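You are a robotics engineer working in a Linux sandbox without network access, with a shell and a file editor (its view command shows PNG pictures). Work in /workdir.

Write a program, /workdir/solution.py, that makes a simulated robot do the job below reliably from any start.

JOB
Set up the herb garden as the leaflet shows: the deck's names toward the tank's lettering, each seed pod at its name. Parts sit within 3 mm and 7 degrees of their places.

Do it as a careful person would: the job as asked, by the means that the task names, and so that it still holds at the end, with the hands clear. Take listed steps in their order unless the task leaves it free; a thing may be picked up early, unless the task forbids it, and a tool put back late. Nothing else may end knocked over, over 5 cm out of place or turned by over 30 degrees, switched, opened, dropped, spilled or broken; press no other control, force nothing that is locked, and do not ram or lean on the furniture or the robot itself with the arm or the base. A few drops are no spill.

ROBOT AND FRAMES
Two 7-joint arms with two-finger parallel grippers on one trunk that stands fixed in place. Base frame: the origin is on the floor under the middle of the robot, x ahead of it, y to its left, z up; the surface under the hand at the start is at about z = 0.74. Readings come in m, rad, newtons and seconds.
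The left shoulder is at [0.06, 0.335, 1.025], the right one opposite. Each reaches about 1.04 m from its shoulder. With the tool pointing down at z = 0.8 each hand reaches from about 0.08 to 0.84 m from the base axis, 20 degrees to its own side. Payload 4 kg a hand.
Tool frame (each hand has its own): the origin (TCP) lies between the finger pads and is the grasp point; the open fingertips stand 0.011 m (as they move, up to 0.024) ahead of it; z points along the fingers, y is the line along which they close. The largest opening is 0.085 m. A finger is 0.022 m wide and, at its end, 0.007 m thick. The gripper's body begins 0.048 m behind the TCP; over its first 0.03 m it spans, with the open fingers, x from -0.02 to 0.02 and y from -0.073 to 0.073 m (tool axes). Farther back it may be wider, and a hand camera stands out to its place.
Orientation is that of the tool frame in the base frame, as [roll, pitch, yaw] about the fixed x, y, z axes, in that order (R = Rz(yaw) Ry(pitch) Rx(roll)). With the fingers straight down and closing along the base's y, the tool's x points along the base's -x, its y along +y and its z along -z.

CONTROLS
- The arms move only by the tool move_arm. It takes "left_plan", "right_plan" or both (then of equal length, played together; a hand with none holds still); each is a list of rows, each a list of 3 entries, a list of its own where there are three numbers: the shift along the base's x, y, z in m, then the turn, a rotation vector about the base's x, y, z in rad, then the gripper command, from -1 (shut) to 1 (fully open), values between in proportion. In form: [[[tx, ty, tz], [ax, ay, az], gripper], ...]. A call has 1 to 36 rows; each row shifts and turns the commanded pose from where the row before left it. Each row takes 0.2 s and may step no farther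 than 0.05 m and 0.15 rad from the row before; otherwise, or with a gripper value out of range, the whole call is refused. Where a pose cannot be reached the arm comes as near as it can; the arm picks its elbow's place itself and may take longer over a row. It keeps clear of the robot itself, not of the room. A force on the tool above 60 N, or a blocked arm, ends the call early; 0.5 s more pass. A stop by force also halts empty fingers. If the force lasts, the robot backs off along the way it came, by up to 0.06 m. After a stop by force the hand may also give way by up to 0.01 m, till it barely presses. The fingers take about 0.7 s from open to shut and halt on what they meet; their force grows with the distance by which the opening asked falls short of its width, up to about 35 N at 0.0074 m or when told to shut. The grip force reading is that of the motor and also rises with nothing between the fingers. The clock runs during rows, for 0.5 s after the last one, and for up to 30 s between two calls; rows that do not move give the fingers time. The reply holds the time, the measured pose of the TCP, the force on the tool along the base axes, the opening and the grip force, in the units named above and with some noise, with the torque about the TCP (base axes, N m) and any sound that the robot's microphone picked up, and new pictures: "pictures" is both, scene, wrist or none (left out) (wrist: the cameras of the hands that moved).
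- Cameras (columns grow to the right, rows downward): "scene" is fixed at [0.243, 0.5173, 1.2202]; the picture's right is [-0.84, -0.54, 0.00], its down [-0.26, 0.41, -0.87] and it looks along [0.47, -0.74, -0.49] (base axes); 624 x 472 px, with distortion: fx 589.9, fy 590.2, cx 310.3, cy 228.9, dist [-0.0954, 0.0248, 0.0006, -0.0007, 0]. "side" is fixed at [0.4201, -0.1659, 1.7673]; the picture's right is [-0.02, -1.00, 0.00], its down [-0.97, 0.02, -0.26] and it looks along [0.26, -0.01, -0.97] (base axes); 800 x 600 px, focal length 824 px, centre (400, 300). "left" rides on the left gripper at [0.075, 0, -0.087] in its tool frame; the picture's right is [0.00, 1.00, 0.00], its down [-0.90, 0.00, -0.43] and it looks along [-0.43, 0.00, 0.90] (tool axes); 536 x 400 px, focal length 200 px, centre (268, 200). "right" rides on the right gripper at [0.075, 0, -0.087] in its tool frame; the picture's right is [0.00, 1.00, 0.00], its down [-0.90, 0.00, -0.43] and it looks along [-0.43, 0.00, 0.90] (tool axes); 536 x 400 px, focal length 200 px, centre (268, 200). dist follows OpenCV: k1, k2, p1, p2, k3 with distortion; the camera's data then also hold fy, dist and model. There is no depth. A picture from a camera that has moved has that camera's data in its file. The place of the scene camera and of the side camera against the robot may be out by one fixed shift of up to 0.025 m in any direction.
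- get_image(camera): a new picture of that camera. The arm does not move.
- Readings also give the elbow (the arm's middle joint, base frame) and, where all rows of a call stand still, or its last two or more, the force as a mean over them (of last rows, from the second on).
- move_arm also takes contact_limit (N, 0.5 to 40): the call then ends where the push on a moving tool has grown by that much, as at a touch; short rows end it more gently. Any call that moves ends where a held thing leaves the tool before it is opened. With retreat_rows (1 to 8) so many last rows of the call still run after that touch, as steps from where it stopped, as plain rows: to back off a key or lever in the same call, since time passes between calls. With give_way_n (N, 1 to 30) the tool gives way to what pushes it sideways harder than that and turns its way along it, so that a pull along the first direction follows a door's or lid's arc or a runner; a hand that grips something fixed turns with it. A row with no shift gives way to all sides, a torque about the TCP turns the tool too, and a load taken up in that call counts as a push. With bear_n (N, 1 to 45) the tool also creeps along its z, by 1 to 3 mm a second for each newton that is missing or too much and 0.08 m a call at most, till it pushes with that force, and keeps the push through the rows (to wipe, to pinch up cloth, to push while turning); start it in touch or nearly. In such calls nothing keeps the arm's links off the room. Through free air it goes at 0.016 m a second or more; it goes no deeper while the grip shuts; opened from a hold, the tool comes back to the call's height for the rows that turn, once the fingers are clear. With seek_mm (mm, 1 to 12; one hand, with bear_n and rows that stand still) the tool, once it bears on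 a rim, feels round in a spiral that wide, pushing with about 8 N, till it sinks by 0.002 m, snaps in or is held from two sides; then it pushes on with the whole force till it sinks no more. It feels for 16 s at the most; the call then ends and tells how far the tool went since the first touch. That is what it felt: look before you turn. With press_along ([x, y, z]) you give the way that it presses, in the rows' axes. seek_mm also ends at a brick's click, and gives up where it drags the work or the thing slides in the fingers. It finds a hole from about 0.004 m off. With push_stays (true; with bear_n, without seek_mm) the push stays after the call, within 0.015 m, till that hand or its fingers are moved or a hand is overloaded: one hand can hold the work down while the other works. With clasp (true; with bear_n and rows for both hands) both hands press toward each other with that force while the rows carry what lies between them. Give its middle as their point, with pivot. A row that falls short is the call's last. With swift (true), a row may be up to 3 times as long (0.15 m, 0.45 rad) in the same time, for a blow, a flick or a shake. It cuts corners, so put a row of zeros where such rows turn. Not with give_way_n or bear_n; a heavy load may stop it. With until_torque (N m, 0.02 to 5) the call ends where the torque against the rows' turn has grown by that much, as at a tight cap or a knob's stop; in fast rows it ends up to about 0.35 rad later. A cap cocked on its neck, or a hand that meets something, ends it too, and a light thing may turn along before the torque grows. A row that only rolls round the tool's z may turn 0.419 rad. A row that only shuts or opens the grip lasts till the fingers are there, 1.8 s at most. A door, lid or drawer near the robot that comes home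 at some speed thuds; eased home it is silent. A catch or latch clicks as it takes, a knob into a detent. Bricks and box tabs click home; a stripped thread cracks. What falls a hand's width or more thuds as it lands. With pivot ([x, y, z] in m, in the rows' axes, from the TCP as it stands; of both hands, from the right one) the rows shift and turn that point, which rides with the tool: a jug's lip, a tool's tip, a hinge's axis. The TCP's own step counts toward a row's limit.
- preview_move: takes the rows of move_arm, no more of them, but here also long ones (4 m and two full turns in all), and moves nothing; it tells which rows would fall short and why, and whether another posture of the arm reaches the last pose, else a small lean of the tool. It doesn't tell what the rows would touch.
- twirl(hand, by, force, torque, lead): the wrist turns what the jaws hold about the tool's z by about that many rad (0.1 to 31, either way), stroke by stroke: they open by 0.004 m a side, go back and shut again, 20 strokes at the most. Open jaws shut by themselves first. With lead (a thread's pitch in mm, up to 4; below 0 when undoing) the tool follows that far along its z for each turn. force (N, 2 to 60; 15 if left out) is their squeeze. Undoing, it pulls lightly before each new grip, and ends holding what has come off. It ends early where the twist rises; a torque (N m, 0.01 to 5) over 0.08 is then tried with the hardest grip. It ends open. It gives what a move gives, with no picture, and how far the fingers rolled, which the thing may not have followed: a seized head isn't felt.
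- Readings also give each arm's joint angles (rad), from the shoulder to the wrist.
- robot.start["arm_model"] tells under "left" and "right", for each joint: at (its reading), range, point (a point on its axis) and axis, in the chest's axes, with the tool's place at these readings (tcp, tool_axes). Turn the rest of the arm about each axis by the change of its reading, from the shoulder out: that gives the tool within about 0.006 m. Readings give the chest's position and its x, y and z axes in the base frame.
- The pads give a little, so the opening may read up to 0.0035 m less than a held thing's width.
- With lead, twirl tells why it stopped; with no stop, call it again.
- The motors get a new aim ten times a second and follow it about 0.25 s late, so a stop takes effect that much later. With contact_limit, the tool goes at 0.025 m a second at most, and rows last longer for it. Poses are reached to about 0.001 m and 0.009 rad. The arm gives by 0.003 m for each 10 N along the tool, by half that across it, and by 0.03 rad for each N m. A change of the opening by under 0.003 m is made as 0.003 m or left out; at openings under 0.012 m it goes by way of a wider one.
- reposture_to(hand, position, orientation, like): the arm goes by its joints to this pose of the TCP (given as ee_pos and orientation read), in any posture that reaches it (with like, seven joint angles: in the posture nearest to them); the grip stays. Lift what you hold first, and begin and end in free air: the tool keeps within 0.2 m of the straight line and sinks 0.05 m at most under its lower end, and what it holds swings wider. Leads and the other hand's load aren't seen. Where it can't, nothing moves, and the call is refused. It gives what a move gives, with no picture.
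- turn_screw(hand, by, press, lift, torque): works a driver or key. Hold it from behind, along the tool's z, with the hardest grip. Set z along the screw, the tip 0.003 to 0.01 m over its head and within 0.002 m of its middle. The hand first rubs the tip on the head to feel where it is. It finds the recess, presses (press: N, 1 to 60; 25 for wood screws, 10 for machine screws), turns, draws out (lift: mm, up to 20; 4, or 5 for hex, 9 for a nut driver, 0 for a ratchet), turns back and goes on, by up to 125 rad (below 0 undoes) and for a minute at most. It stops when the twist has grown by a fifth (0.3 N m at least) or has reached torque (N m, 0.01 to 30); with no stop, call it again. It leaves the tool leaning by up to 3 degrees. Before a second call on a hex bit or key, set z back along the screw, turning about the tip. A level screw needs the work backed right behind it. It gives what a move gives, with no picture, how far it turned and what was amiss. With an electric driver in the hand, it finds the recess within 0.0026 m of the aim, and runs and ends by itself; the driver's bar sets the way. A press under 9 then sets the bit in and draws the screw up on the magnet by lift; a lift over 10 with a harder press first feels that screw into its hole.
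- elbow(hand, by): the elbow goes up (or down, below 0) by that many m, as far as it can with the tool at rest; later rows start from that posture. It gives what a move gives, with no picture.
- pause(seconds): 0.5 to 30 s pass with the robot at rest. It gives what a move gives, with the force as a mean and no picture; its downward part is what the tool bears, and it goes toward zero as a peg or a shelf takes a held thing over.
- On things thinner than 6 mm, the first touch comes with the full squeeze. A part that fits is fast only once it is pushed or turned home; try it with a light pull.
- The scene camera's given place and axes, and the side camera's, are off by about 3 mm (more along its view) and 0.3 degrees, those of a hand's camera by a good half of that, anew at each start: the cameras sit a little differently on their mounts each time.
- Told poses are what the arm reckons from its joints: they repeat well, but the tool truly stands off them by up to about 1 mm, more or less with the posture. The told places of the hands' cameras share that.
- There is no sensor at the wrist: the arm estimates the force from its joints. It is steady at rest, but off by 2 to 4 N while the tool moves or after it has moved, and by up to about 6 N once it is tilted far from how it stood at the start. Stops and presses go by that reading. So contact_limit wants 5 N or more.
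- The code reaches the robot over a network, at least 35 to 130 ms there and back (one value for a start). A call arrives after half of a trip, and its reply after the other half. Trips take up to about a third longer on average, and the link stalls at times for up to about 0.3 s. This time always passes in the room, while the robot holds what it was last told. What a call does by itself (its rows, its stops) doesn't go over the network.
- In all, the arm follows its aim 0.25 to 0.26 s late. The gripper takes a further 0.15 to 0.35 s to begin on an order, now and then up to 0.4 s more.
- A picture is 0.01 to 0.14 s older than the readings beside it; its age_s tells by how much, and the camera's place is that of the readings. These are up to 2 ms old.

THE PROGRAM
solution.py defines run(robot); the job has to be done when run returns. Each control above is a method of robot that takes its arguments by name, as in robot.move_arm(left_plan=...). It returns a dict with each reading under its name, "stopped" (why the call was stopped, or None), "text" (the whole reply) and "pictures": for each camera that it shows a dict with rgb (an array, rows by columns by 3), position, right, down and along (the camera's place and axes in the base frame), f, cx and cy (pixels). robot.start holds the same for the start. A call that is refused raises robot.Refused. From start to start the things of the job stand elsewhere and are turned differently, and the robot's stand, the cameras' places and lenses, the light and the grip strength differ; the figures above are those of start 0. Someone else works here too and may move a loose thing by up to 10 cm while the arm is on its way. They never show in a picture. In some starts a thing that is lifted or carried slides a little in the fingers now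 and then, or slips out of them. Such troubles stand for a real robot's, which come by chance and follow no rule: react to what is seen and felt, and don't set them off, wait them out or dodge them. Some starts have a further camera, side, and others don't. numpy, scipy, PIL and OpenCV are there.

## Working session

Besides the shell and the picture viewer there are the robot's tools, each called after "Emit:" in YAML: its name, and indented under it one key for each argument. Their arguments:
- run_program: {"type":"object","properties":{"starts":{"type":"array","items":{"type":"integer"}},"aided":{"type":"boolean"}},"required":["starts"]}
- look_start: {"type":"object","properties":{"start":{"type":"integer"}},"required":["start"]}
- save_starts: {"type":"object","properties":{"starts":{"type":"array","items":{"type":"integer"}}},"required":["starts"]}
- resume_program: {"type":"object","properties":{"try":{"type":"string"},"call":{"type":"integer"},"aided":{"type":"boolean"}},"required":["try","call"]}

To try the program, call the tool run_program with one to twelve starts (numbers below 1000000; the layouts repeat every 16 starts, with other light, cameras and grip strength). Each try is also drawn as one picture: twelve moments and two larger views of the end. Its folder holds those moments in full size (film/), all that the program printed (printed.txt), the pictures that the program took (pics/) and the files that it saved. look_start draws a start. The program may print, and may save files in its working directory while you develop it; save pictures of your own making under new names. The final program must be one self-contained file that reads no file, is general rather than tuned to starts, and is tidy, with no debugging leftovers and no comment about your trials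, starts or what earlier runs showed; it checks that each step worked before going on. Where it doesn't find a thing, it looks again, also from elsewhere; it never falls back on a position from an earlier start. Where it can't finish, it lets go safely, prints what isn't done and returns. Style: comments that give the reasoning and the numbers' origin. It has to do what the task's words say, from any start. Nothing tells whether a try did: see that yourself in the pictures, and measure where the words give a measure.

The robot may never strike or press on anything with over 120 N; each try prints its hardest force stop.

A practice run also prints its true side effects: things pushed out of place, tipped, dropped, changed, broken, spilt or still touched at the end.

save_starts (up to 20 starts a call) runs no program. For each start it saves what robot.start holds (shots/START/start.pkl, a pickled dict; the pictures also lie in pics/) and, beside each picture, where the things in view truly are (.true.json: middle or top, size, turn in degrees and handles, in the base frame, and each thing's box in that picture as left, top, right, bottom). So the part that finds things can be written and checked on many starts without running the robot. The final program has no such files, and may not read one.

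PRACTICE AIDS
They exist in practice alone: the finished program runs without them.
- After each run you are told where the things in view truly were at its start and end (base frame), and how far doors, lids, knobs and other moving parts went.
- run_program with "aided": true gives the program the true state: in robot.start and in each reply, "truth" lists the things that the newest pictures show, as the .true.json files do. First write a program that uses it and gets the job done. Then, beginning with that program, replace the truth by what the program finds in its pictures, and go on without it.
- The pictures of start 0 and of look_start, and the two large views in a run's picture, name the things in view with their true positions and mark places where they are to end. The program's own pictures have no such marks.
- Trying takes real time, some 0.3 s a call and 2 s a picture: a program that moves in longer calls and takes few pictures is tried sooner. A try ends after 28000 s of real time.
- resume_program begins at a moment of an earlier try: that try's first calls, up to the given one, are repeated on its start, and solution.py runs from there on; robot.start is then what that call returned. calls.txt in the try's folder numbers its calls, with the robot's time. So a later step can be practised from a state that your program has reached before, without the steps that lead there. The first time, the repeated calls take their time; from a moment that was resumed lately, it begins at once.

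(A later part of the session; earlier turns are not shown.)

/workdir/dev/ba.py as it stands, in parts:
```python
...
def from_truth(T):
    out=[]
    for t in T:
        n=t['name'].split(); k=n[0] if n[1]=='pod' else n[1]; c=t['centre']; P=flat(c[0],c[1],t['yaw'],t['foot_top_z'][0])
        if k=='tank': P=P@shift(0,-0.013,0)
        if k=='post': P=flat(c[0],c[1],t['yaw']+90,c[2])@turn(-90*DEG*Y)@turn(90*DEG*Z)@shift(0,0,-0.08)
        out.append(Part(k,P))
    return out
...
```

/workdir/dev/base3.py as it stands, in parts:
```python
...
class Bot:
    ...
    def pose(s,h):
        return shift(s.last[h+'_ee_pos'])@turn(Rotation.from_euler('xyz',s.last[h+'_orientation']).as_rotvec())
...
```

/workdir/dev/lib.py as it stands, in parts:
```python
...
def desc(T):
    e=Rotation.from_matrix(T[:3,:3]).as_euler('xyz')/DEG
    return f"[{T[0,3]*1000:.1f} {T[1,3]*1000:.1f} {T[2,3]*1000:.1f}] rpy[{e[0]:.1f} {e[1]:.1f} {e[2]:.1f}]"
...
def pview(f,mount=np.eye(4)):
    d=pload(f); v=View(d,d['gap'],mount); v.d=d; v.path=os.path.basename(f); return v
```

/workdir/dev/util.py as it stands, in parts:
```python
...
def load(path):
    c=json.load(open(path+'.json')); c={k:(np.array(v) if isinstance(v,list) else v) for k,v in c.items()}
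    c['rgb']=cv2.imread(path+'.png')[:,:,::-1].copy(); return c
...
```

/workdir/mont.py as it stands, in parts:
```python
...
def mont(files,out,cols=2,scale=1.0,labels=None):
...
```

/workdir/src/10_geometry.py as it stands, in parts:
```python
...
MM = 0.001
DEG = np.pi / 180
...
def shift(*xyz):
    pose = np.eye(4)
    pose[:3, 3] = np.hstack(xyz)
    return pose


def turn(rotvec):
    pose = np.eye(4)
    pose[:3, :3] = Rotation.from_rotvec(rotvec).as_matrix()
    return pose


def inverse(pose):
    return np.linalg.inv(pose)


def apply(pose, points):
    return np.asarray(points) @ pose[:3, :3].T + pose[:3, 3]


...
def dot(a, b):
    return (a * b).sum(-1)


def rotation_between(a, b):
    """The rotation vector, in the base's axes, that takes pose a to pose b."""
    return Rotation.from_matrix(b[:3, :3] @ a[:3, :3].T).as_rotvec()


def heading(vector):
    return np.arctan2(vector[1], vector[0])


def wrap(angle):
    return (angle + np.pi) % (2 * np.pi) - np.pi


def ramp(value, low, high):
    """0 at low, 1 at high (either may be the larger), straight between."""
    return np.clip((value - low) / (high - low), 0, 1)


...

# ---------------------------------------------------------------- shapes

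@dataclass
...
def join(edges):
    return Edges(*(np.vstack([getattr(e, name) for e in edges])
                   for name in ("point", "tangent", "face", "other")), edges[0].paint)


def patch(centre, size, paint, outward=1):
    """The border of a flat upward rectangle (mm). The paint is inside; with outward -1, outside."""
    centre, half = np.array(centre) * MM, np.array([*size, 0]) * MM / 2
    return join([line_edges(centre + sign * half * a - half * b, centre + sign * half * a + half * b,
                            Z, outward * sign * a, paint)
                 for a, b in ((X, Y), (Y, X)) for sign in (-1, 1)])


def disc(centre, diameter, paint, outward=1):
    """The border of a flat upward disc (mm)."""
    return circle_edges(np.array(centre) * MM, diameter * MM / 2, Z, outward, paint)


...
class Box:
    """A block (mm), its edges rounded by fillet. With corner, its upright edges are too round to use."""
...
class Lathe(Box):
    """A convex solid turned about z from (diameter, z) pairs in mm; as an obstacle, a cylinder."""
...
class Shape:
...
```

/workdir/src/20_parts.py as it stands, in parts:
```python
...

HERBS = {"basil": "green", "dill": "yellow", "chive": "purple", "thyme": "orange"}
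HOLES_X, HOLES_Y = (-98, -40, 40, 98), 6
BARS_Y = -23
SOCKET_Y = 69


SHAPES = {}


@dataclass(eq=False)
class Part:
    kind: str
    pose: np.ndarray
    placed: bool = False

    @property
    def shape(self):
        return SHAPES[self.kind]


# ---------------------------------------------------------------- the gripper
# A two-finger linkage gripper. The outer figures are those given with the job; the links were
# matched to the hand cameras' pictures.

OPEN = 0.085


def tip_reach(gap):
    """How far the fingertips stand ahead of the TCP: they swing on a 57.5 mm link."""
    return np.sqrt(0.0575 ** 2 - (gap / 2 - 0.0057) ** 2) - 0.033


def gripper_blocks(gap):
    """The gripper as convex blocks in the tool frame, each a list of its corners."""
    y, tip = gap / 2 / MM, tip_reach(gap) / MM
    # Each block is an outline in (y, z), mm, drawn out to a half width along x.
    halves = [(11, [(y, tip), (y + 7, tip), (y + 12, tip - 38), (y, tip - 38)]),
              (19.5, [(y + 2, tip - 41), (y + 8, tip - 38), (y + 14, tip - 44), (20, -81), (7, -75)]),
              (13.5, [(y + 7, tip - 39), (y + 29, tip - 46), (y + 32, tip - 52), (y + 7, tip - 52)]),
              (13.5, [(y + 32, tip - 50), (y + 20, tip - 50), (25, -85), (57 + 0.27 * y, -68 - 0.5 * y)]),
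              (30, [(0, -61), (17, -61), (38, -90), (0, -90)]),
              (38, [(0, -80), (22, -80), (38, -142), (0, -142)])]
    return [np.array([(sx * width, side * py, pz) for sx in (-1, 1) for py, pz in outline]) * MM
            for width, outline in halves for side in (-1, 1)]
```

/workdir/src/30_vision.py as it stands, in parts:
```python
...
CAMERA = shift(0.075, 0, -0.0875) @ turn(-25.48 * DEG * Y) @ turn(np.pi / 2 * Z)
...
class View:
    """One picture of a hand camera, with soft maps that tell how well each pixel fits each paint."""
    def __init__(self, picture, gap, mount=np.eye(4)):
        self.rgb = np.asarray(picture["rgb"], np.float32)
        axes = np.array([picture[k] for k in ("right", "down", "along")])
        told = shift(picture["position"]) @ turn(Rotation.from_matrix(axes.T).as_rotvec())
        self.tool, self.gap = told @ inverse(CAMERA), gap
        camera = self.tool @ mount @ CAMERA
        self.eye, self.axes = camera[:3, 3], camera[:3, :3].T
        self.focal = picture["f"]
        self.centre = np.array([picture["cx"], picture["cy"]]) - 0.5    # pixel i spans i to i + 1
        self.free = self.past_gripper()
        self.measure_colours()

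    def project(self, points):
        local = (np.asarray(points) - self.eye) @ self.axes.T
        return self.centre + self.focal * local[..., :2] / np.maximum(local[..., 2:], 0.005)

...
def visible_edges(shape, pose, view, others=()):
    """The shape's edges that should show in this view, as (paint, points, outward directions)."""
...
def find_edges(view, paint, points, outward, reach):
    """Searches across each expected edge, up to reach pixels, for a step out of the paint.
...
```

```bash
cd /workdir; cat dev/util.py mont.py tr.py; ls runs/006_start0 runs/003_start0 runs/003_start0/pics | head -150; cat start0/pics/000_right.json; python -c "
import pickle,json
d=pickle.load(open('shots/0/start.pkl','rb'))
print(d.keys()); print(d['text']); print(json.dumps(d['arm_model'])[:3000])"
```

```text
import numpy as np, cv2, json
def load(path):
    c=json.load(open(path+'.json')); c={k:(np.array(v) if isinstance(v,list) else v) for k,v in c.items()}
    c['rgb']=cv2.imread(path+'.png')[:,:,::-1].copy(); return c
def proj(c,P):
    d=np.asarray(P)-c['position']; z=d@c['along']; x=d@c['right']/z; y=d@c['down']/z
    if 'dist' in c:
        k1,k2,p1,p2,k3=c['dist']; r=x*x+y*y; f=1+k1*r+k2*r*r+k3*r**3
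        x,y=x*f+2*p1*x*y+p2*(r+2*x*x), y*f+p1*(r+2*y*y)+2*p2*x*y
    return np.stack([c['cx']+c['f']*x,c['cy']+c.get('fy',c['f'])*y],-1)
def ortho(c,o,u,v,su,sv,res=0.0003,grid=0.01):
    # plane through o, u to the right, v up
    a=np.arange(su[0],su[1],res); b=np.arange(sv[1],sv[0],-res)
    P=np.array(o)+a[None,:,None]*np.array(u)+b[:,None,None]*np.array(v)
    q=proj(c,P).astype(np.float32)-0.5
    im=cv2.remap(c['rgb'],q[...,0],q[...,1],cv2.INTER_CUBIC)[:,:,::-1].copy()
    if grid:
        for k in range(int(np.ceil(su[0]/grid)),int(su[1]/grid)+1):
            for m in range(int(np.ceil(sv[0]/grid)),int(sv[1]/grid)+1):
                x=int(round((k*grid-su[0])/res)); y=int(round((sv[1]-m*grid)/res))
                cv2.circle(im,(x,y),2 if (k%5==0 and m%5==0) else 1,(0,0,255) if k and m else (255,0,255),-1)
    return im
def frame(yaw):
    a=np.radians(yaw); return np.array([np.cos(a),np.sin(a),0]),np.array([-np.sin(a),np.cos(a),0])
import sys,cv2,numpy as np
def mont(files,out,cols=2,scale=1.0,labels=None):
    ims=[cv2.imread(f) if isinstance(f,str) else f for f in files]
    ims=[cv2.resize(i,None,fx=scale,fy=scale,interpolation=cv2.INTER_CUBIC if scale>1 else cv2.INTER_AREA) for i in ims]
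    h=max(i.shape[0] for i in ims);w=max(i.shape[1] for i in ims)
    rows=(len(ims)+cols-1)//cols
    o=np.zeros((rows*h,cols*w,3),np.uint8)
    for k,i in enumerate(ims):
        r,c=divmod(k,cols);o[r*h:r*h+i.shape[0],c*w:c*w+i.shape[1]]=i
        t=labels[k] if labels else (files[k][-30:] if isinstance(files[k],str) else str(k))
        cv2.putText(o,t,(c*w+3,r*h+14),0,0.5,(0,255,255),1)
    cv2.imwrite(out,o)
if __name__=='__main__':
    mont(sys.argv[4:],sys.argv[1],int(sys.argv[2]),float(sys.argv[3]))
import json,glob,pickle,numpy as np
def truth(s):
    T={}
    for f in glob.glob(f'shots/{s}/pics/*.true.json'):
        for t in json.load(open(f))['things']:
            T[(t['name'],tuple(t['centre']))]=t
    return [T[k] for k in sorted(T)]
if __name__=='__main__':
  for s in range(16):
    st=pickle.load(open(f'shots/{s}/start.pkl','rb'))
    print('---',s,list(st['pictures']),st['left_ee_pos'],st['right_ee_pos'],st['chest position'],[ (c,p['rgb'].shape,p['f']) for c,p in st['pictures'].items()])
    d={}
    for t in truth(s): d.setdefault(t['name'],[]).append((*t['centre'][:2],int(t['yaw'])))
    print('  '.join(f"{k.split()[0] if 'pod' in k else k.split()[-1]}:{' '.join(str(x).replace(' ','') for x in v)}" for k,v in d.items()))
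    print('  z',truth(s)[0]['foot_top_z'], set((t['name'],tuple(t['size'])) for t in truth(s)) if s<1 else '')
runs/003_start0:
calls.txt
film
film.png
pics
printed.txt
solution.py

runs/003_start0/pics:
000_left.json
000_left.png
000_right.json
000_right.png
000_scene.json
000_scene.png
000_side.json
000_side.png
004_left.json
004_left.png
005_left.json
005_left.png
006_left.json
006_left.png
009_scene.json
009_scene.png
011_scene.json
011_scene.png
013_scene.json
013_scene.png
015_left.json
015_left.png
022_left.json
022_left.png
023_left.json
023_left.png
024_left.json
024_left.png
027_scene.json
027_scene.png
029_scene.json
029_scene.png
031_scene.json
031_scene.png
033_left.json
033_left.png
040_left.json
040_left.png
041_left.json
041_left.png
042_left.json
042_left.png
045_scene.json
045_scene.png
047_scene.json
047_scene.png
049_scene.json
049_scene.png
051_left.json
051_left.png

runs/006_start0:
calls.txt
film
film.png
pics
printed.txt
solution.py
v000_l_start.pkl
v001_r_start.pkl
v002_r_deck.pkl
v003_r_deck.pkl
v004_r_deck.pkl
v005_r_deck.pkl
v006_r_deck.pkl
v007_r_deck.pkl
v008_r_tank.pkl
v009_r_tank.pkl
v010_r_tank.pkl
v011_r_tank.pkl
v012_r_tank.pkl
v013_r_tank.pkl
v014_r_tank.pkl
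v015_r_tank.pkl
v016_r_pods.pkl
v017_r_pods.pkl
v018_r_pods.pkl
v019_r_domes.pkl
v020_r_domes.pkl
v021_r_domes.pkl
v022_r_hood.pkl
v023_r_hood.pkl
v024_r_hood.pkl
v025_r_hood.pkl
v026_r_hood.pkl
v027_r_hood.pkl
v028_r_hood.pkl
v029_r_pump.pkl
v030_r_pump.pkl
v031_r_pump.pkl
v032_r_basket.pkl
v033_r_basket.pkl
v034_l_basket.pkl
v035_l_basket.pkl
v036_l_basket.pkl
v037_l_basket.pkl
{"position": [0.3538, -0.1655, 1.15], "right": [-0.0014, 1.0, 0.0003], "down": [0.9032, 0.0012, 0.4291], "along": [0.4291, 0.0008, -0.9032], "f": 200.2, "cx": 268.0, "cy": 200.0, "age_s": 0.035}dict_keys(['stopped', 'text', 'time_s', 'left_ee_pos', 'left_orientation', 'left_wrist_force', 'left_ft_torque', 'left_finger_gap', 'left_gripper_force', 'left_joint angles', 'left_elbow', 'right_ee_pos', 'right_orientation', 'right_wrist_force', 'right_ft_torque', 'right_finger_gap', 'right_gripper_force', 'right_joint angles', 'right_elbow', 'chest position', 'chest axes', 'pictures', 'arm_model'])
time_s: 0.0
left_ee_pos: [0.4323, 0.1564, 1.0826]
left_orientation: [-3.142, 0.0, 3.142]
left_wrist_force: [0.0, 0.0, 0.0]
left_ft_torque: [0.0, 0.0, 0.0]
left_finger_gap: 0.0852
left_gripper_force: 0.0
left_joint angles: [-0.063, 0.307, -0.688, 1.447, 0.195, 1.456, 2.517]
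left_elbow: [0.1829, 0.3448, 1.427]
right_ee_pos: [0.4283, -0.1652, 1.0624]
right_orientation: [-3.141, -0.001, -3.14]
right_wrist_force: [0.0, 0.0, 0.0]
right_ft_torque: [0.0, 0.0, 0.0]
right_finger_gap: 0.0852
right_gripper_force: 0.1
right_joint angles: [-0.147, 0.316, -0.771, 1.522, 0.222, 1.393, 2.503]
right_elbow: [0.1841, -0.3557, 1.426]
chest position: [-0.0001, 0.0002, 1.0248]
chest axes: [[1.0, 0.0, 0.0], [0.0, 1.0, 0.0], [0.0, 0.0, 1.0]]
{"left": {"at": [-0.06266, 0.30753, -0.68818, 1.44723, 0.19478, 1.45595, 2.51659], "range": [[-3.05433, 3.05433], [-2.19911, 2.19911], [-3.05433, 3.05433], [0.03491, 2.53073], [-3.05433, 3.05433], [-2.04204, 2.04204], [-3.05433, 3.05433]], "point": [[0.06, 0.33, -0.1284], [0.0597, 0.3354, 0.0], [0.1228, 0.3457, 0.2005], [0.1829, 0.3446, 0.4022], [0.3473, 0.2183, 0.3796], [0.4326, 0.1566, 0.3674], [0.4324, 0.1565, 0.2]], "axis": [[0.0, 0.0, -1.0], [-0.0627, 0.998, 0.0], [0.3022, 0.019, 0.9531], [0.5557, 0.8088, -0.1923], [0.8059, -0.5809, -0.1147], [0.5848, 0.8112, -0.0001], [-0.0001, 0.0, -1.0]], "slides": [false, false, false, false, false, false, false], "tcp": [0.4324, 0.1565, 0.0579], "tool_axes": [[-1.0, -0.0004, 0.0001], [-0.0004, 1.0, 0.0], [-0.0001, 0.0, -1.0]]}, "right": {"at": [-0.14661, 0.31643, -0.77213, 1.5228, 0.22131, 1.3933, 2.50298], "range": [[-3.05433, 3.05433], [-2.19911, 2.19911], [-3.05433, 3.05433], [0.03491, 2.53073], [-3.05433, 3.05433], [-2.04204, 2.04204], [-3.05433, 3.05433]], "point": [[0.06, -0.33, -0.1284], [0.0592, -0.3353, 0.0], [0.123, -0.3512, 0.1999], [0.1843, -0.3556, 0.4013], [0.3453, -0.228, 0.3658], [0.4288, -0.1656, 0.347], [0.4285, -0.1653, 0.1795]], "axis": [[0.0, 0.0, 1.0], [0.1462, 0.9893, 0.0], [-0.3078, 0.0455, -0.9504], [-0.5512, 0.8056, 0.2171], [-0.7894, -0.5878, 0.177], [-0.5971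, 0.8022, 0.001], [0.001, -0.0005, 1.0]], "slides": [false, false, false, false, false, false, false], "tcp": [0.4284, -0.1653, 0.0375], "tool_axes": [[-1.0, -0.0012, 0.001], [-0.0012, 1.0, 0.0005], [-0.001, 0.0005, -1.0]]}}
```

View /workdir/start0/pics/000_side.png

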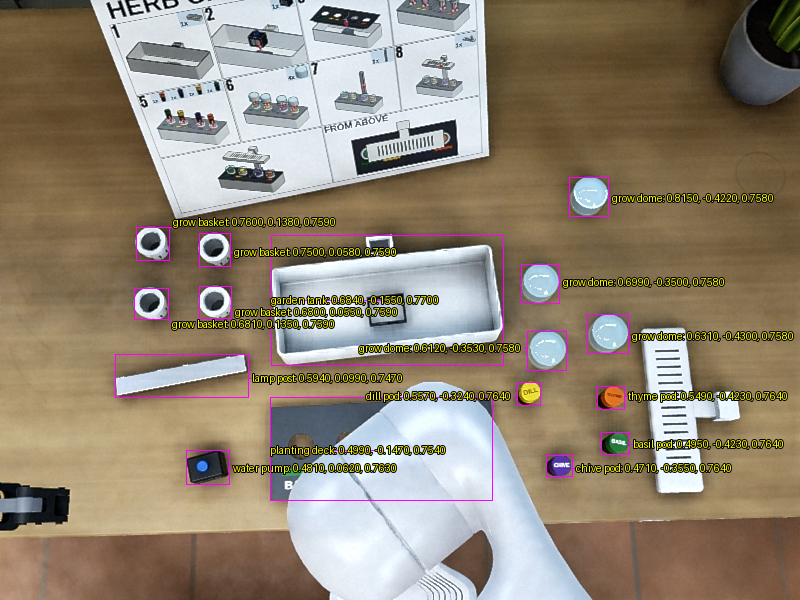

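View /workdir/shots/0/pics/000_right.png

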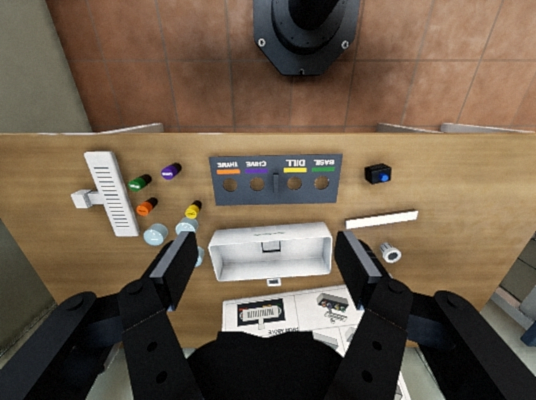

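```bash
cd /workdir; ls runs/002_start0/pics/*.png | tr '\n' ' '; ls v | head -50; cat shots/0/pics/000_side.true.json | head -c 1500; python - <<'E'
import cv2
from mont import mont
mont([f'shots/{s}/pics/000_side.png' for s in (1,2,3,5)],'v/a.png',2,1)
E
```

```text
runs/002_start0/pics/000_left.png runs/002_start0/pics/000_right.png runs/002_start0/pics/000_scene.png runs/002_start0/pics/000_side.png runs/002_start0/pics/001_right.png runs/002_start0/pics/002_right.png runs/002_start0/pics/003_right.png runs/002_start0/pics/005_right.png runs/002_start0/pics/006_right.png runs/002_start0/pics/007_right.png runs/002_start0/pics/009_right.png runs/002_start0/pics/010_right.png runs/002_start0/pics/011_right.png runs/002_start0/pics/013_right.png runs/002_start0/pics/014_right.png runs/002_start0/pics/017_left.png runs/002_start0/pics/019_left.png runs/002_start0/pics/020_left.png runs/002_start0/pics/021_left.png runs/002_start0/pics/023_left.png runs/002_start0/pics/024_left.png a.png
b.png
c.png
{"time_s": 0.0, "things": [{"name": "garden tank", "centre": [0.684, -0.155, 0.77], "size": [0.27, 0.136, 0.06], "yaw": -85.0, "tilt": 0, "foot_top_z": [0.74, 0.8], "box": [271, 235, 503, 365]}, {"name": "water pump", "centre": [0.481, 0.062, 0.763], "size": [0.04, 0.03, 0.046], "yaw": -77.0, "tilt": 0, "foot_top_z": [0.74, 0.786], "box": [186, 450, 229, 484]}, {"name": "planting deck", "centre": [0.499, -0.147, 0.754], "size": [0.27, 0.11, 0.029], "yaw": -89.0, "tilt": 0, "foot_top_z": [0.74, 0.769], "box": [270, 397, 492, 500]}, {"name": "grow basket", "centre": [0.68, 0.055, 0.759], "size": [0.036, 0.036, 0.038], "yaw": -83.0, "tilt": 0, "foot_top_z": [0.74, 0.778], "box": [199, 286, 231, 318]}, {"name": "basil pod", "centre": [0.495, -0.423, 0.764], "size": [0.023, 0.023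, 0.048], "yaw": -103.0, "tilt": 0, "foot_top_z": [0.74, 0.788], "box": [601, 432, 629, 454]}, {"name": "grow dome", "centre": [0.612, -0.353, 0.758], "size": [0.044, 0.044, 0.037], "yaw": -82.0, "tilt": 0, "foot_top_z": [0.74, 0.777], "box": [527, 331, 566, 370]}, {"name": "grow basket", "centre": [0.681, 0.135, 0.759], "size": [0.036, 0.036, 0.038], "yaw": -99.0, "tilt": 0, "foot_top_z": [0.74, 0.778], "box": [134, 288, 168, 319]}, {"name": "dill pod", "centre": [0.557, -0.324, 0.764], "size": [0.023, 0.023, 0.048], "yaw": -77.0, "tilt": 0, "foot_top_z": [0.74, 0.788], "box": [517, 382, 540, 405]}, {"name": "grow dome", "centre": [0.631, -0.43, 0.758], "size": [0.044, 0.044, 0.037], "yaw": -94.0, "tilt":
```

View /workdir/v/a.png

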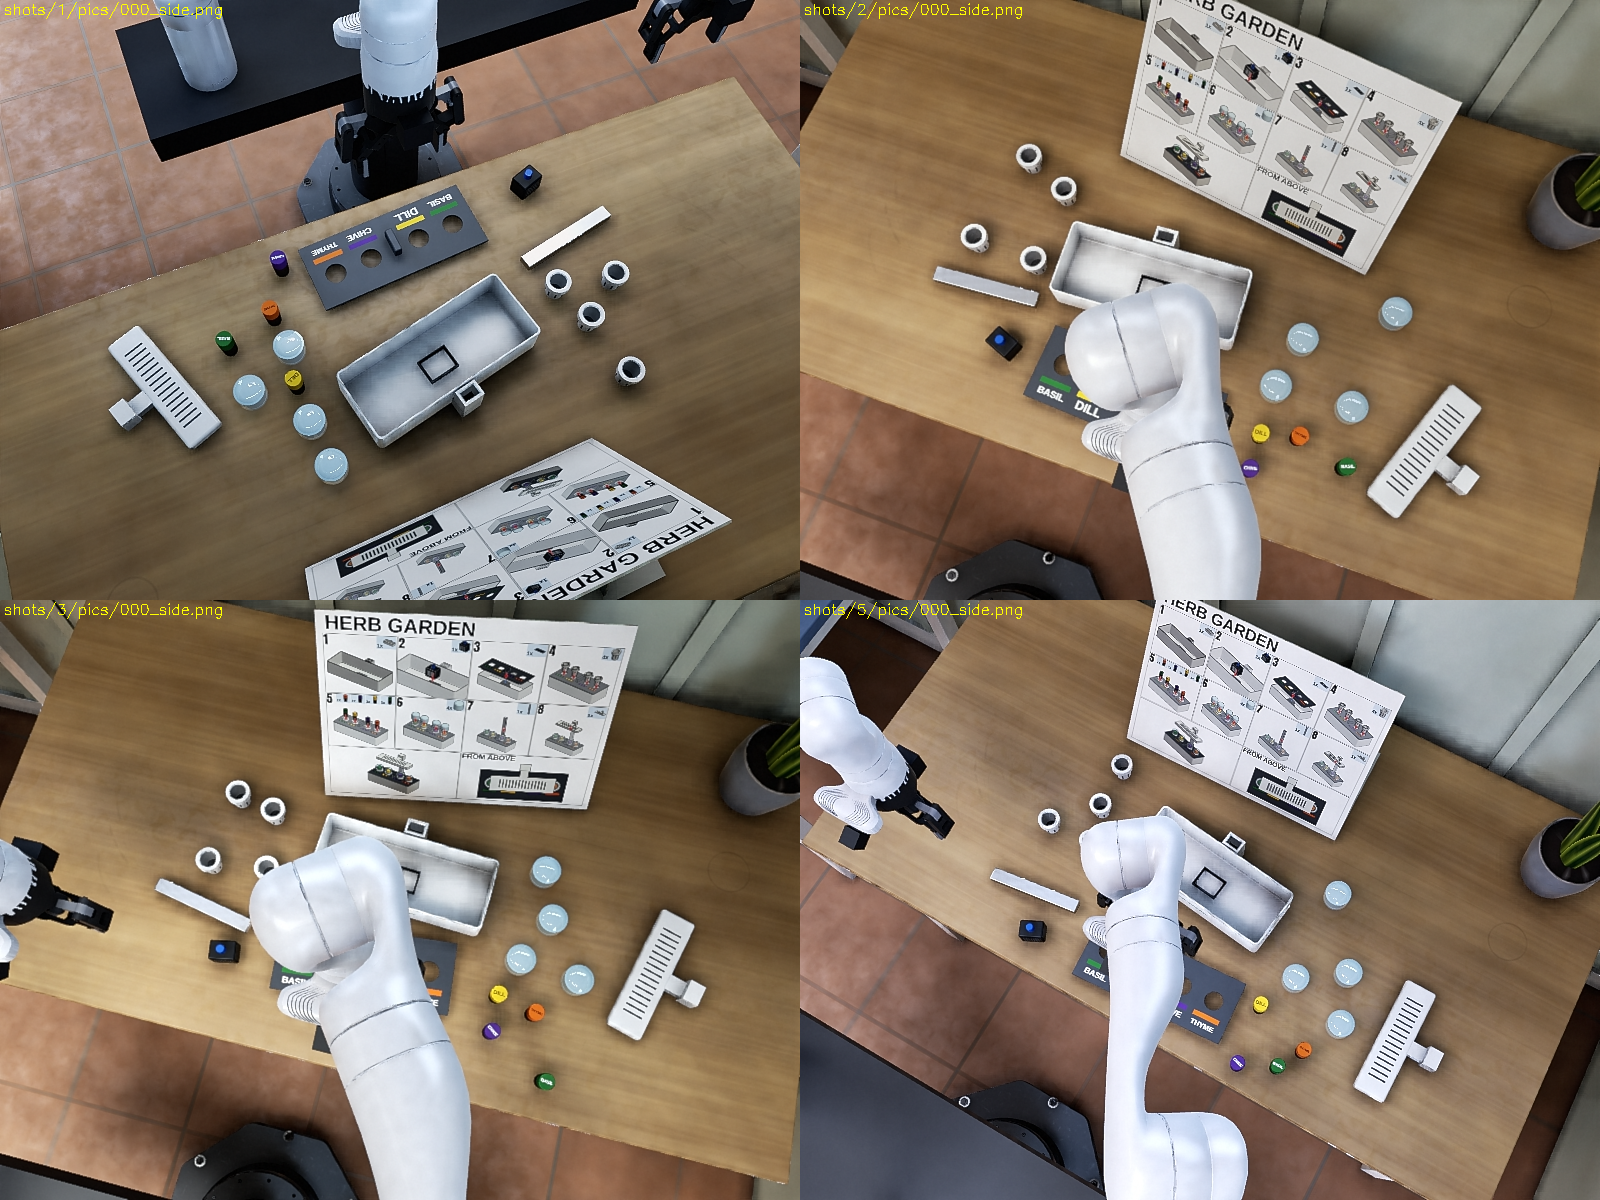

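```bash
cd /workdir; python - <<'E'
import cv2,glob
from mont import mont
F=sorted(glob.glob('runs/002_start0/pics/0[012]*_[rl]*.png'))
mont(F[2:],'v/a.png',5,0.6)
E
```

```text
(no output)
```

View /workdir/v/a.png

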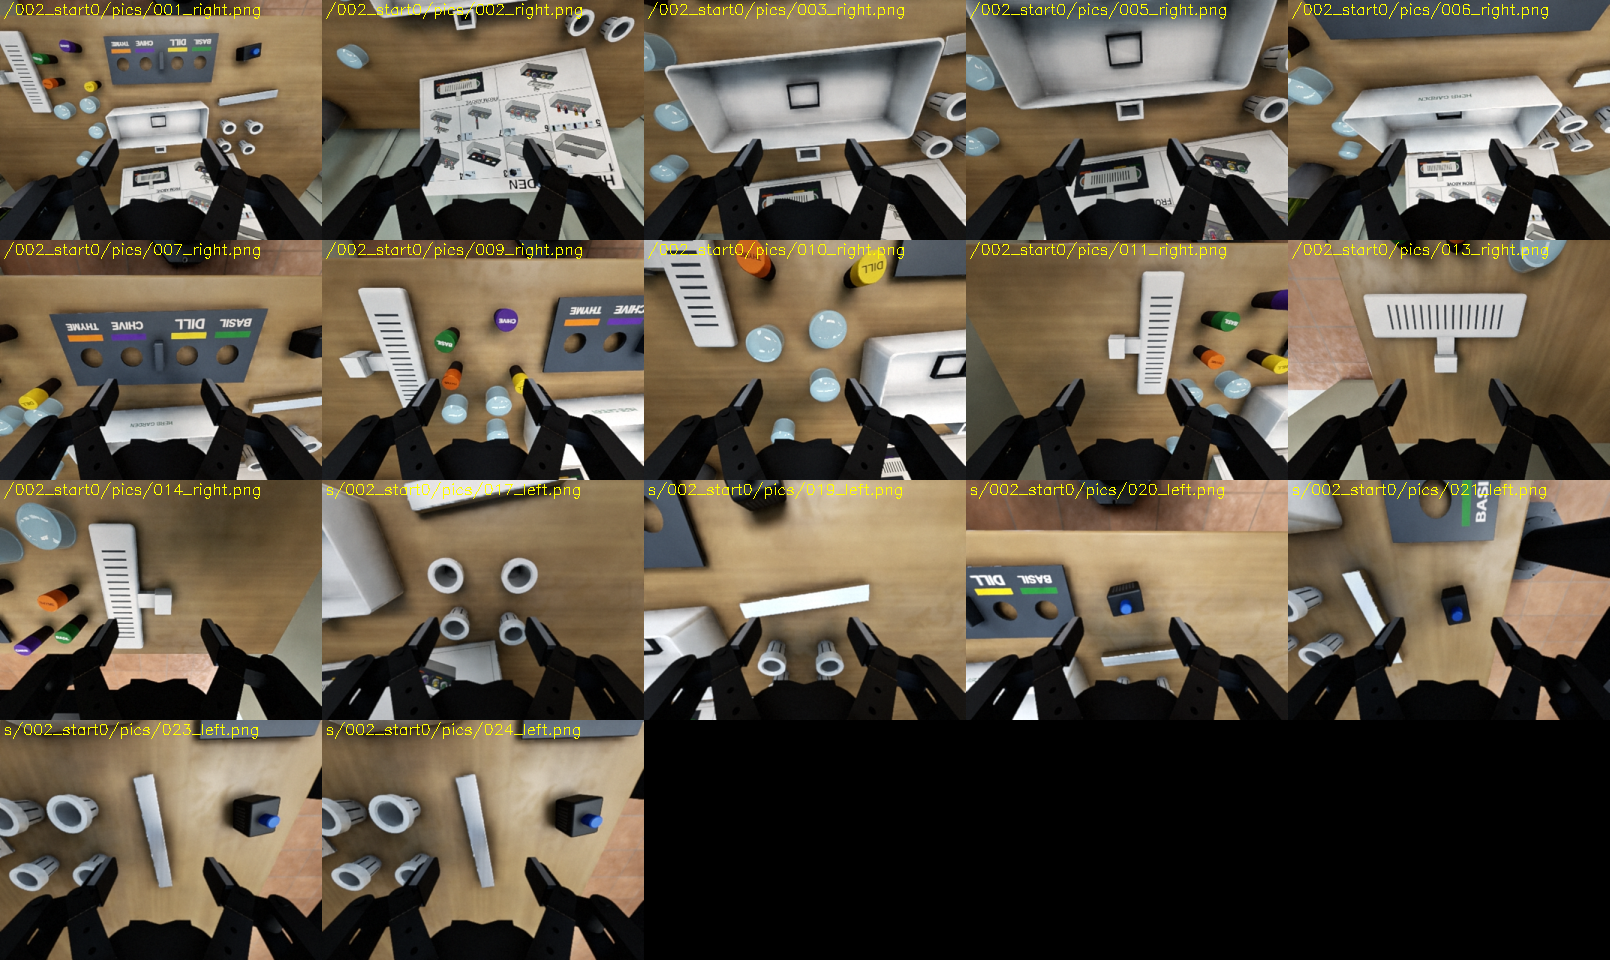

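```bash
cd /workdir; python - <<'E'
import sys; sys.path.insert(0,'dev')
from util import *
def ray(c,p):
    d=c['along']+c['right']*(p[0]-c['cx'])/c['f']+c['down']*(p[1]-c['cy'])/c['f']; return c['position'],d/np.linalg.norm(d)
def tri(R):
    A=sum(np.eye(3)-np.outer(d,d) for o,d in R); b=sum((np.eye(3)-np.outer(d,d))@o for o,d in R); return np.linalg.solve(A,b)
a=load('runs/002_start0/pics/002_right'); s=load('runs/002_start0/pics/000_side')
k=1/0.6
bl=tri([ray(a,((584-322)*k,49*k)),ray(s,(178,216))]); br=tri([ray(a,((421-322)*k,79*k)),ray(s,(489,155))])
print(bl,br,np.linalg.norm(bl-br))
# top corners: on rays, perpendicular to the bottom edge
u=(br-bl)/np.linalg.norm(br-bl)
for P,p in((bl,(624-322,189)),):
    o,d=ray(a,(p[0]*k,p[1]*k)); t=((P-o)@u)/(d@u); T=o+t*d; print(T,np.linalg.norm(T-P),np.degrees(np.arcsin((T-P)[2]/np.linalg.norm(T-P))))
E
```

```text
[0.81023205 0.1176143  0.74168409] [ 0.89242645 -0.29989774  0.73322367] 0.42560991129001996
[0.94638759 0.13908192 1.00505566] 0.29726044518731826 62.37434213251708
```

```bash
cd /workdir; python - <<'E'
import re
s=open('src/20_parts.py').read()
a=s.index('HERBS = '); b=s.index('@dataclass(eq=False)')
new='''HERBS = {"basil": "green", "dill": "yellow", "chive": "purple", "thyme": "orange"}
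HOLES = [(x, 6) for x in (-98, -40, 40, 98)]
BARS = [(x, -24) for x, _ in HOLES]     # a bar in the herb's colour goes with each name on the deck
SOCKET = (0, 69)
PLATE = 11      # the deck's top face
SIDES = (-1, 1)

SHAPES = {
    "tank": Shape([Box(270, 110, (0, 3)), Box(32, 24, (0, 60), "white", SOCKET),
                   *(Box(270, 3, (0, 60), None, (0, side * 53.5)) for side in SIDES),
                   *(Box(3, 110, (0, 60), None, (side * 133.5, 0)) for side in SIDES),
                   *(Box(47.5, 3, (3, 11), "dark", (0, side * 17.25)) for side in SIDES),
                   *(Box(3, 37.5, (3, 11), "dark", (side * 22.25, 0)) for side in SIDES)],
                  [patch((*SOCKET, 59), (23, 15), "shade")], [Box(270, 110, (0, 60), "white", corner=7)]),
    "pump": Shape([Box(40, 30, (0, 34), "black", fillet=3), Lathe([(12, 34), (12, 46)], "blue")]),
    "deck": Shape([Box(270, 110, (PLATE - 3, PLATE), "slate"), Box(262, 102, (0, PLATE - 3)), Box(12, 40, (PLATE, 29))],
                  [join([patch((*bar, PLATE), (46, 8), "vivid") for bar in BARS]),
                   join([disc((*hole, PLATE), 31.2, "slate", -1) for hole in HOLES])]),
    "basket": Shape([Lathe([(36, 28), (36, 38)], "white"), Lathe([(25.5, 0), (29, 4), (29, 28)], "white")],
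                    [disc((0, 0, 37), 24, "shade")]),
    **{herb: Shape([Lathe([(23, 30), (23, 48)], colour), Lathe([(19, 0), (21, 3), (21, 30)], "black")])
       for herb, colour in HERBS.items()},
    "dome": Shape([Lathe([(44, 0), (43.5, 31), (24, 35.5), (2, 37)], "glass")]),
    "post": Shape([Box(22, 14, (0, 160), "white")]),
    "hood": Shape([Box(200, 54, (0, 15), "white", (0, -63), fillet=3), Box(24.5, 26, (0, 13), "white", (0, -24)),
                   Box(32, 24, (0, 27), "white")],
                  [join([patch((10 * k, -63, 15), (2.5, 30), "dark") for k in range(-7, 8)])]),
}


'''
s=s[:a]+new+s[b:]
s=s.replace("for side in (-1, 1)]\n","for side in SIDES]\n")
open('src/20_parts.py','w').write(s)
E
cat > src/50_arm.py <<'E'


# ---------------------------------------------------------------- one arm

ROW_SHIFT, ROW_TURN = 0.04, 0.14    # a little under what a row may step
WRIST_BACK, ARM_LENGTH = 0.31, 0.715    # from the arm model; stretched out, the arm is 0.735 long


class Arm:
    """Rows add up on the commanded pose, not on the measured one, so that pose is kept as aim."""

    def __init__(self, robot, name):
        self.robot, self.name = robot, name
        self.side = 1 if name == "left" else -1
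        self.shoulder = np.add(robot.start["chest position"], robot.start["arm_model"][name]["point"][1])
        self.read(robot.start)
        self.aim, self.opening = self.pose, OPEN
        self.mount = np.eye(4)      # how the camera's true place differs from the told one

    def read(self, reply):
        angles = Rotation.from_euler("xyz", reply[f"{self.name}_orientation"])
        self.pose = shift(reply[f"{self.name}_ee_pos"]) @ turn(angles.as_rotvec())
        self.gap = reply[f"{self.name}_finger_gap"]
        self.force = np.array(reply[f"{self.name}_wrist_force"])
        self.reply = reply

    def row(self, step=np.zeros(3), rotvec=np.zeros(3)):
        return [step.tolist(), rotvec.tolist(), float(np.clip(2 * self.opening / OPEN - 1, -1, 1))]

    def rows(self, poses, most_shift, most_turn=ROW_TURN):
        rows = []
        for start, end in zip([self.aim, *poses], poses):
            step, rotvec = end[:3, 3] - start[:3, 3], rotation_between(start, end)
            count = int(max(np.linalg.norm(step) / most_shift, np.linalg.norm(rotvec) / most_turn)) + 1
            rows += [self.row(step / count, rotvec / count)] * count
        return rows

    def play(self, rows, **options):
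        """Runs rows. Tells whether they all ran; if not, the robot goes on from where it stands."""
        for first in range(0, len(rows), 36):
            self.read(self.robot.move_arm(**{f"{self.name}_plan": rows[first:first + 36]}, **options))
            if self.reply["stopped"] or "short" in self.reply["text"]:
                self.aim = self.pose
                return False
        return True

    def move(self, *poses, step=ROW_SHIFT, **options):
        rows, self.aim = self.rows(poses, step), poses[-1]
        return self.play(rows, **options)

    def settle(self, pose, within=0.3 * MM):
        """The joints stick by about a millimetre, so the aim is moved till the reading is right."""
        for _ in range(5):
            miss, skew = pose[:3, 3] - self.pose[:3, 3], rotation_between(self.pose, pose)
            if np.linalg.norm(miss * [1, 1, 0.3]) < within and np.linalg.norm(skew) < 12 * within:
                break
            at = self.aim[:3, 3]
            self.move(shift(at + 0.7 * miss) @ turn(0.7 * skew) @ shift(-at) @ self.aim)

    def set_opening(self, opening):
        self.opening = opening
        self.play([self.row()])

    def look(self):
        self.play([self.row()], pictures="wrist")
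        return View(self.reply["pictures"][self.name], self.gap, self.mount)

    def twist(self, pose):
        """How far the wrist is wound from the middle of its range; its stops are at 175 degrees.

        In the middle the camera faces away from the shoulder, and 15 degrees inward (joint readings).
        """
        return wrap(azimuth_of(pose) - heading(pose[:3, 3] - self.shoulder) + self.side * 15 * DEG)

    def stretch(self, pose):
        return np.linalg.norm(apply(pose, -WRIST_BACK * Z) - self.shoulder)

    def route(self, start, end, level):
        """Up to the level, across, and down; the wrist turns the way that keeps it off its stops."""
        high = [shift(max(0, level - pose[2, 3]) * Z) @ pose for pose in (start, end)]
        here, there = (pose[:3, 3] for pose in high)
        swing = (self.twist(end) - self.twist(start)
                 + wrap(heading(there - self.shoulder) - heading(here - self.shoulder)))
        tilt = rotation_between(start, turn(-swing * Z) @ end)
        count = int(abs(swing) / (60 * DEG)) + 1
        across = [shift(here + share * (there - here)) @ turn(share * swing * Z) @ turn(share * tilt)
                  @ shift(-here) @ high[0] for share in np.arange(count + 1) / count]
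        return across + [end]

    def can_follow(self, poses):
        try:
            reply = self.robot.preview_move(**{f"{self.name}_plan": self.rows(poses, 0.3, 1.2)})
        except self.robot.Refused:
            return False
        return "would fall short" not in reply["text"]
E
python - <<'E'
s=open('/workdir/src/10_geometry.py').read()
s=s.replace('''# ---------------------------------------------------------------- shapes
''','''def azimuth_of(tool):
    return heading(tool[:3, 1]) + np.pi / 2


def lifted(pose, height):
    return shift(height * Z) @ pose


# ---------------------------------------------------------------- shapes
''')
open('/workdir/src/10_geometry.py','w').write(s)
E
grep -n "short" runs/*/printed.txt | head -8 | cut -c1-700; cat dev/e2.py | head -40
```

```text
runs/002_start0/printed.txt:42:{'stopped': None, 'text': 'left hand would fall short: row 1 (row 1: joint 7 at its end (1 is at the shoulder); short by 0.012 m and 0.349 rad; another posture of the arm reaches the last pose)', 'left hand would fall short': 'row 1 (row 1: joint 7 at its end (1 is at the shoulder); short by 0.012 m and 0.349 rad; another posture of the arm reaches the last pose)', 'truth': [{'name': 'garden tank', 'centre': [0.684, -0.155, 0.77], 'size': [0.27, 0.136, 0.06], 'yaw': -85.0, 'tilt': 0, 'foot_top_z': [0.74, 0.8]}, {'name': 'water pump', 'centre': [0.481, 0.062, 0.763], 'size': [0.04, 0.03, 0.046], 'yaw': -77.0, 'tilt': 0, 'foot_top_z': [0.74, 0.786]}, {'name': 'pl
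runs/006_start0/printed.txt:4:  r t 114.7 at [0.6568 0.0682 0.8293] err [-35.   -1.4  -0.7] [-2.3 -4.9 12.2] F [-2.0, 1.4, 2.4] gap 0.0852 j [0.436, 1.445, -0.679, 0.023, 0.323, 1.731, 1.819] ['right hand out of reach, approached as far as the arm can: row 8 (row 8: joint 4 at its end (1 is at the shoulder); short by 0.018 m and 0.105 rad)']
def find(robot,name,k=0):
    T=sorted([t for t in robot.start['truth'] if name in t['name']],key=lambda t:t['centre'][0]); return T[k]
def run(robot):
    b=Bot(robot); sc=robot.start['pictures']['scene']; print(sc['position'],sc['along'])
    h='left' if sc['position'][1]>0 else 'right'; o='right' if h=='left' else 'left'
    sg=1 if h=='left' else -1
    b.go(o,[0.4,-0.45*sg,1.1],down())
    az=np.arctan2(sc['along'][1],sc['along'][0])
    def show(p,yaw,gap,dist=0.2,w=None):
        p=np.array(p); up=p+[0,0,0.12]
        b.go(h,up,down(yaw),g=gap/0.0425-1)
        b.go(h,p,down(yaw),pic='wrist',step=0.02)
        b.grip(h,0,pic='wrist')
        b.go(h,up,down(yaw),pic='wrist',still=3)
        q=sc['position']+dist*sc['along']+[0,0,0.02]
        ya=az+sg*np.pi/2
        R=down(ya)
        b.go(h,q,R,via=[(q+[0.1,-0.1*sg,-0.05],R,None)]); robot.get_image(camera='scene')
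        ax=sc['right']
        for a in (30,65):
            R2=Rot.from_rotvec(ax*D(-a)).as_matrix()@R
            b.go(h,q,R2); robot.get_image(camera='scene')
        b.go(h,q+[0.1,-0.1*sg,-0.05],R)
        b.go(h,up,down(yaw),pic='wrist'); b.go(h,p+[0,0,0.0005],down(yaw),step=0.02); b.grip(h,gap); b.go(h,up,down(yaw))
    if h=='left':
        t=find(robot,'basket'); show(t['centre'][:2]+[0.785],0,0.06,0.16)
        t=find(robot,'pump'); show(t['centre'][:2]+[0.78],D(t['yaw']+90),0.06,0.16)
        t=find(robot,'deck'); show(t['centre'][:2]+[0.773],D(t['yaw']+90),0.035,0.3)
    else:
        t=find(robot,'chive'); show(t['centre'][:2]+[0.795],0,0.05,0.16)
        t=find(robot,'dome'); show(t['centre'][:2]+[0.78],D(-45),0.065,0.16)
        b.go(h,[0.62,-0.58,0.85],down(D(-90)),pic='wrist')
        b.go(h,[0.62,-0.62,0.83],down(D(-90)),pic='wrist')
```

```bash
cd /workdir; python - <<'E'
s=open('src/30_vision.py').read()
s=s.replace('''        camera = self.tool @ mount @ CAMERA
        self.eye, self.axes = camera[:3, 3], camera[:3, :3].T
''','''        self.remount(mount)
''')
s=s.replace('''    def project(self, points):''','''    def remount(self, mount):
        camera = self.tool @ CAMERA @ mount
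        self.eye, self.axes = camera[:3, 3], camera[:3, :3].T

    def project(self, points):''')
a=s.index('@dataclass\nclass Fit')
s=s[:a]+'''def edge_equations(shape, pose, view, others, reach, pivot):
    """For each expected edge point: how its pixel offset changes as the shape shifts and turns about
    the pivot (six numbers), the offset found, and the strength of the edge."""
    table = [np.zeros((0, 8))]
    for paint, points, outward, _ in visible_edges(shape, pose, view, others):
        offset, normal, strength = find_edges(view, paint, points, outward, reach)
        sight = points - view.eye
        depth = (sight @ view.axes[2])[:, None]
        across = normal @ view.axes[:2]
        pull = (across - dot(across, sight)[:, None] / depth * view.axes[2]) * view.focal / depth
        table.append(np.column_stack([pull, np.cross(points - pivot, pull), offset, strength]))
    return np.vstack(table)


def solve(table, stiffness, moved, reach):
    """Least squares that lets go of stray edges. Returns the step and the share of edges that agree."""
    rows, offsets, strengths = table[:, :-2], table[:, -2], table[:, -1]
    step = np.zeros(len(moved))
    for scale in (reach, reach / 2, reach / 3, reach / 4):
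        weights = strengths / (1 + ((offsets - rows @ step) / scale) ** 2) ** 2
        step = np.linalg.solve(rows.T @ (rows * weights[:, None]) + stiffness,
                               rows.T @ (weights * offsets) - stiffness @ moved)
    agree = ramp(strengths, 0.05, 0.4) * ramp(np.abs(offsets - rows @ step), 1.6, 0.8)
    return step, agree.sum() / max(len(agree), 1)


def nudged(pose, step, pivot):
    return shift(pivot + step[:3]) @ turn(step[3:]) @ shift(-pivot) @ pose


@dataclass
class Fit:
    pose: np.ndarray
    match: float        # the share of the expected edge points that were found in place
    count: int          # how many edge points were expected


def fit(shape, pose, views, slack, axes=np.eye(3), others=(), reaches=(6, 4, 3, 2, 2)):
    """Moves a pose till the shape's edges lie on those in the pictures.

    slack tells how far the pose may be off: three shifts and three turns, along the given axes.
    """
    frame = np.kron(np.eye(2), axes)
    stiffness = frame @ np.diag(1 / np.square(slack)) @ frame.T
    moved = np.zeros(6)
    for reach in reaches:
        pivot = apply(pose, shape.solids[0].centre)
        table = np.vstack([edge_equations(shape, pose, view, others, reach, pivot) for view in views])
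        step, match = solve(table, stiffness, moved, reach)
        moved += step
        pose = nudged(pose, step, pivot)
    return Fit(pose, match, len(table))


def standing(distance, angle):
    """The slack of a thing that stands on a level surface of known height."""
    return np.array([distance, distance, 0.01 * MM, 0.01 * DEG, 0.01 * DEG, angle])


def fit_mount(part, views, others):
    """Finds how a hand camera truly sits, from pictures of one standing part from several sides."""
    stiffness = np.diag(1 / np.square([*standing(10 * MM, 3 * DEG), *[2 * MM] * 3, *[0.3 * DEG] * 3]))
    pose, mount, moved = part.pose, np.eye(4), np.zeros(12)
    for reach in (8, 6, 4, 3, 2, 2):
        tables = []
        for view in views:
            view.remount(mount)
            table = edge_equations(part.shape, pose, view, others, reach, pose[:3, 3])
            # Moving the camera one way does what moving the part the other way would.
            pull, torque = table[:, :3], table[:, 3:6] + np.cross(pose[:3, 3] - view.eye, table[:, :3])
            tables.append(np.hstack([table[:, :6], -pull @ view.axes.T, -torque @ view.axes.T, table[:, 6:]]))
        step, match = solve(np.vstack(tables), stiffness, moved, reach)
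        moved += step
        pose, mount = nudged(pose, step[:6], pose[:3, 3]), mount @ shift(step[6:9]) @ turn(step[9:])
    return mount, Fit(pose, match, sum(map(len, tables)))
'''
open('src/30_vision.py','w').write(s)
E
cat > /tmp/t1.py <<'E'
import sys; sys.path.insert(0,'/workdir/dev')
from lib import *
from ba import from_truth
F=sorted(glob.glob('/workdir/runs/006_start0/v*_r_*.pkl')); V=[pview(f) for f in F]
parts=from_truth(V[0].d['truth']); deck=[p for p in parts if p.kind=='deck'][0]
print([desc(v.tool@inverse(v.d['tool'])) for v in V[:4]])
D=[v for v in V if v.d['tag']=='deck']
for idx in ([0,1,2,3,4,5],[0,1,2],[0,2],[1,3],[0,1,2,3],[0,4,5]):
    m,f=fit_mount(deck,[D[i] for i in idx],[p for p in parts if p is not deck])
    print(idx,desc(CAMERA@m@inverse(CAMERA)),desc(m),desc(f.pose),round(f.match,2),f.count)
E
python /tmp/t1.py
```

```text
['[0.2 0.8 0.2] rpy[0.0 0.0 -0.0]', '[0.5 0.5 -0.1] rpy[0.0 0.0 -0.0]', '[-0.1 -0.3 0.0] rpy[0.0 0.0 0.0]', '[-0.5 -0.1 0.5] rpy[-0.0 0.1 -0.0]']
[0, 1, 2, 3, 4, 5] [1.9 1.2 -1.9] rpy[-0.2 0.0 0.3] [1.4 -0.9 -2.6] rpy[0.0 0.0 0.3] [498.7 -146.8 740.0] rpy[-0.0 0.0 -88.9] 0.99 2498
[0, 1, 2] [2.0 1.0 -2.0] rpy[-0.2 -0.0 -0.0] [0.7 -1.0 -2.6] rpy[-0.0 0.2 0.1] [498.7 -146.8 740.0] rpy[-0.0 0.0 -88.6] 0.98 1266
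[0, 2] [1.9 1.1 -2.0] rpy[-0.2 0.0 -0.0] [0.8 -0.9 -2.6] rpy[0.0 0.2 0.1] [498.6 -146.8 740.0] rpy[-0.0 0.0 -88.6] 0.98 834
[1, 3] [2.0 1.3 -2.0] rpy[-0.2 -0.0 -0.0] [1.0 -1.0 -2.6] rpy[-0.0 0.2 0.0] [498.8 -146.8 740.0] rpy[-0.0 0.0 -88.6] 0.99 864
[0, 1, 2, 3] [1.9 1.3 -2.0] rpy[-0.2 -0.0 -0.0] [1.0 -0.9 -2.6] rpy[-0.0 0.1 0.0] [498.8 -146.8 740.0] rpy[-0.0 0.0 -88.6] 0.99 1698
[0, 4, 5] [2.1 1.1 -2.0] rpy[-0.1 -0.0 -0.1] [0.7 -1.1 -2.7] rpy[-0.0 0.2 -0.0] [498.5 -147.0 740.0] rpy[-0.0 -0.0 -88.5] 1.0 1214
```

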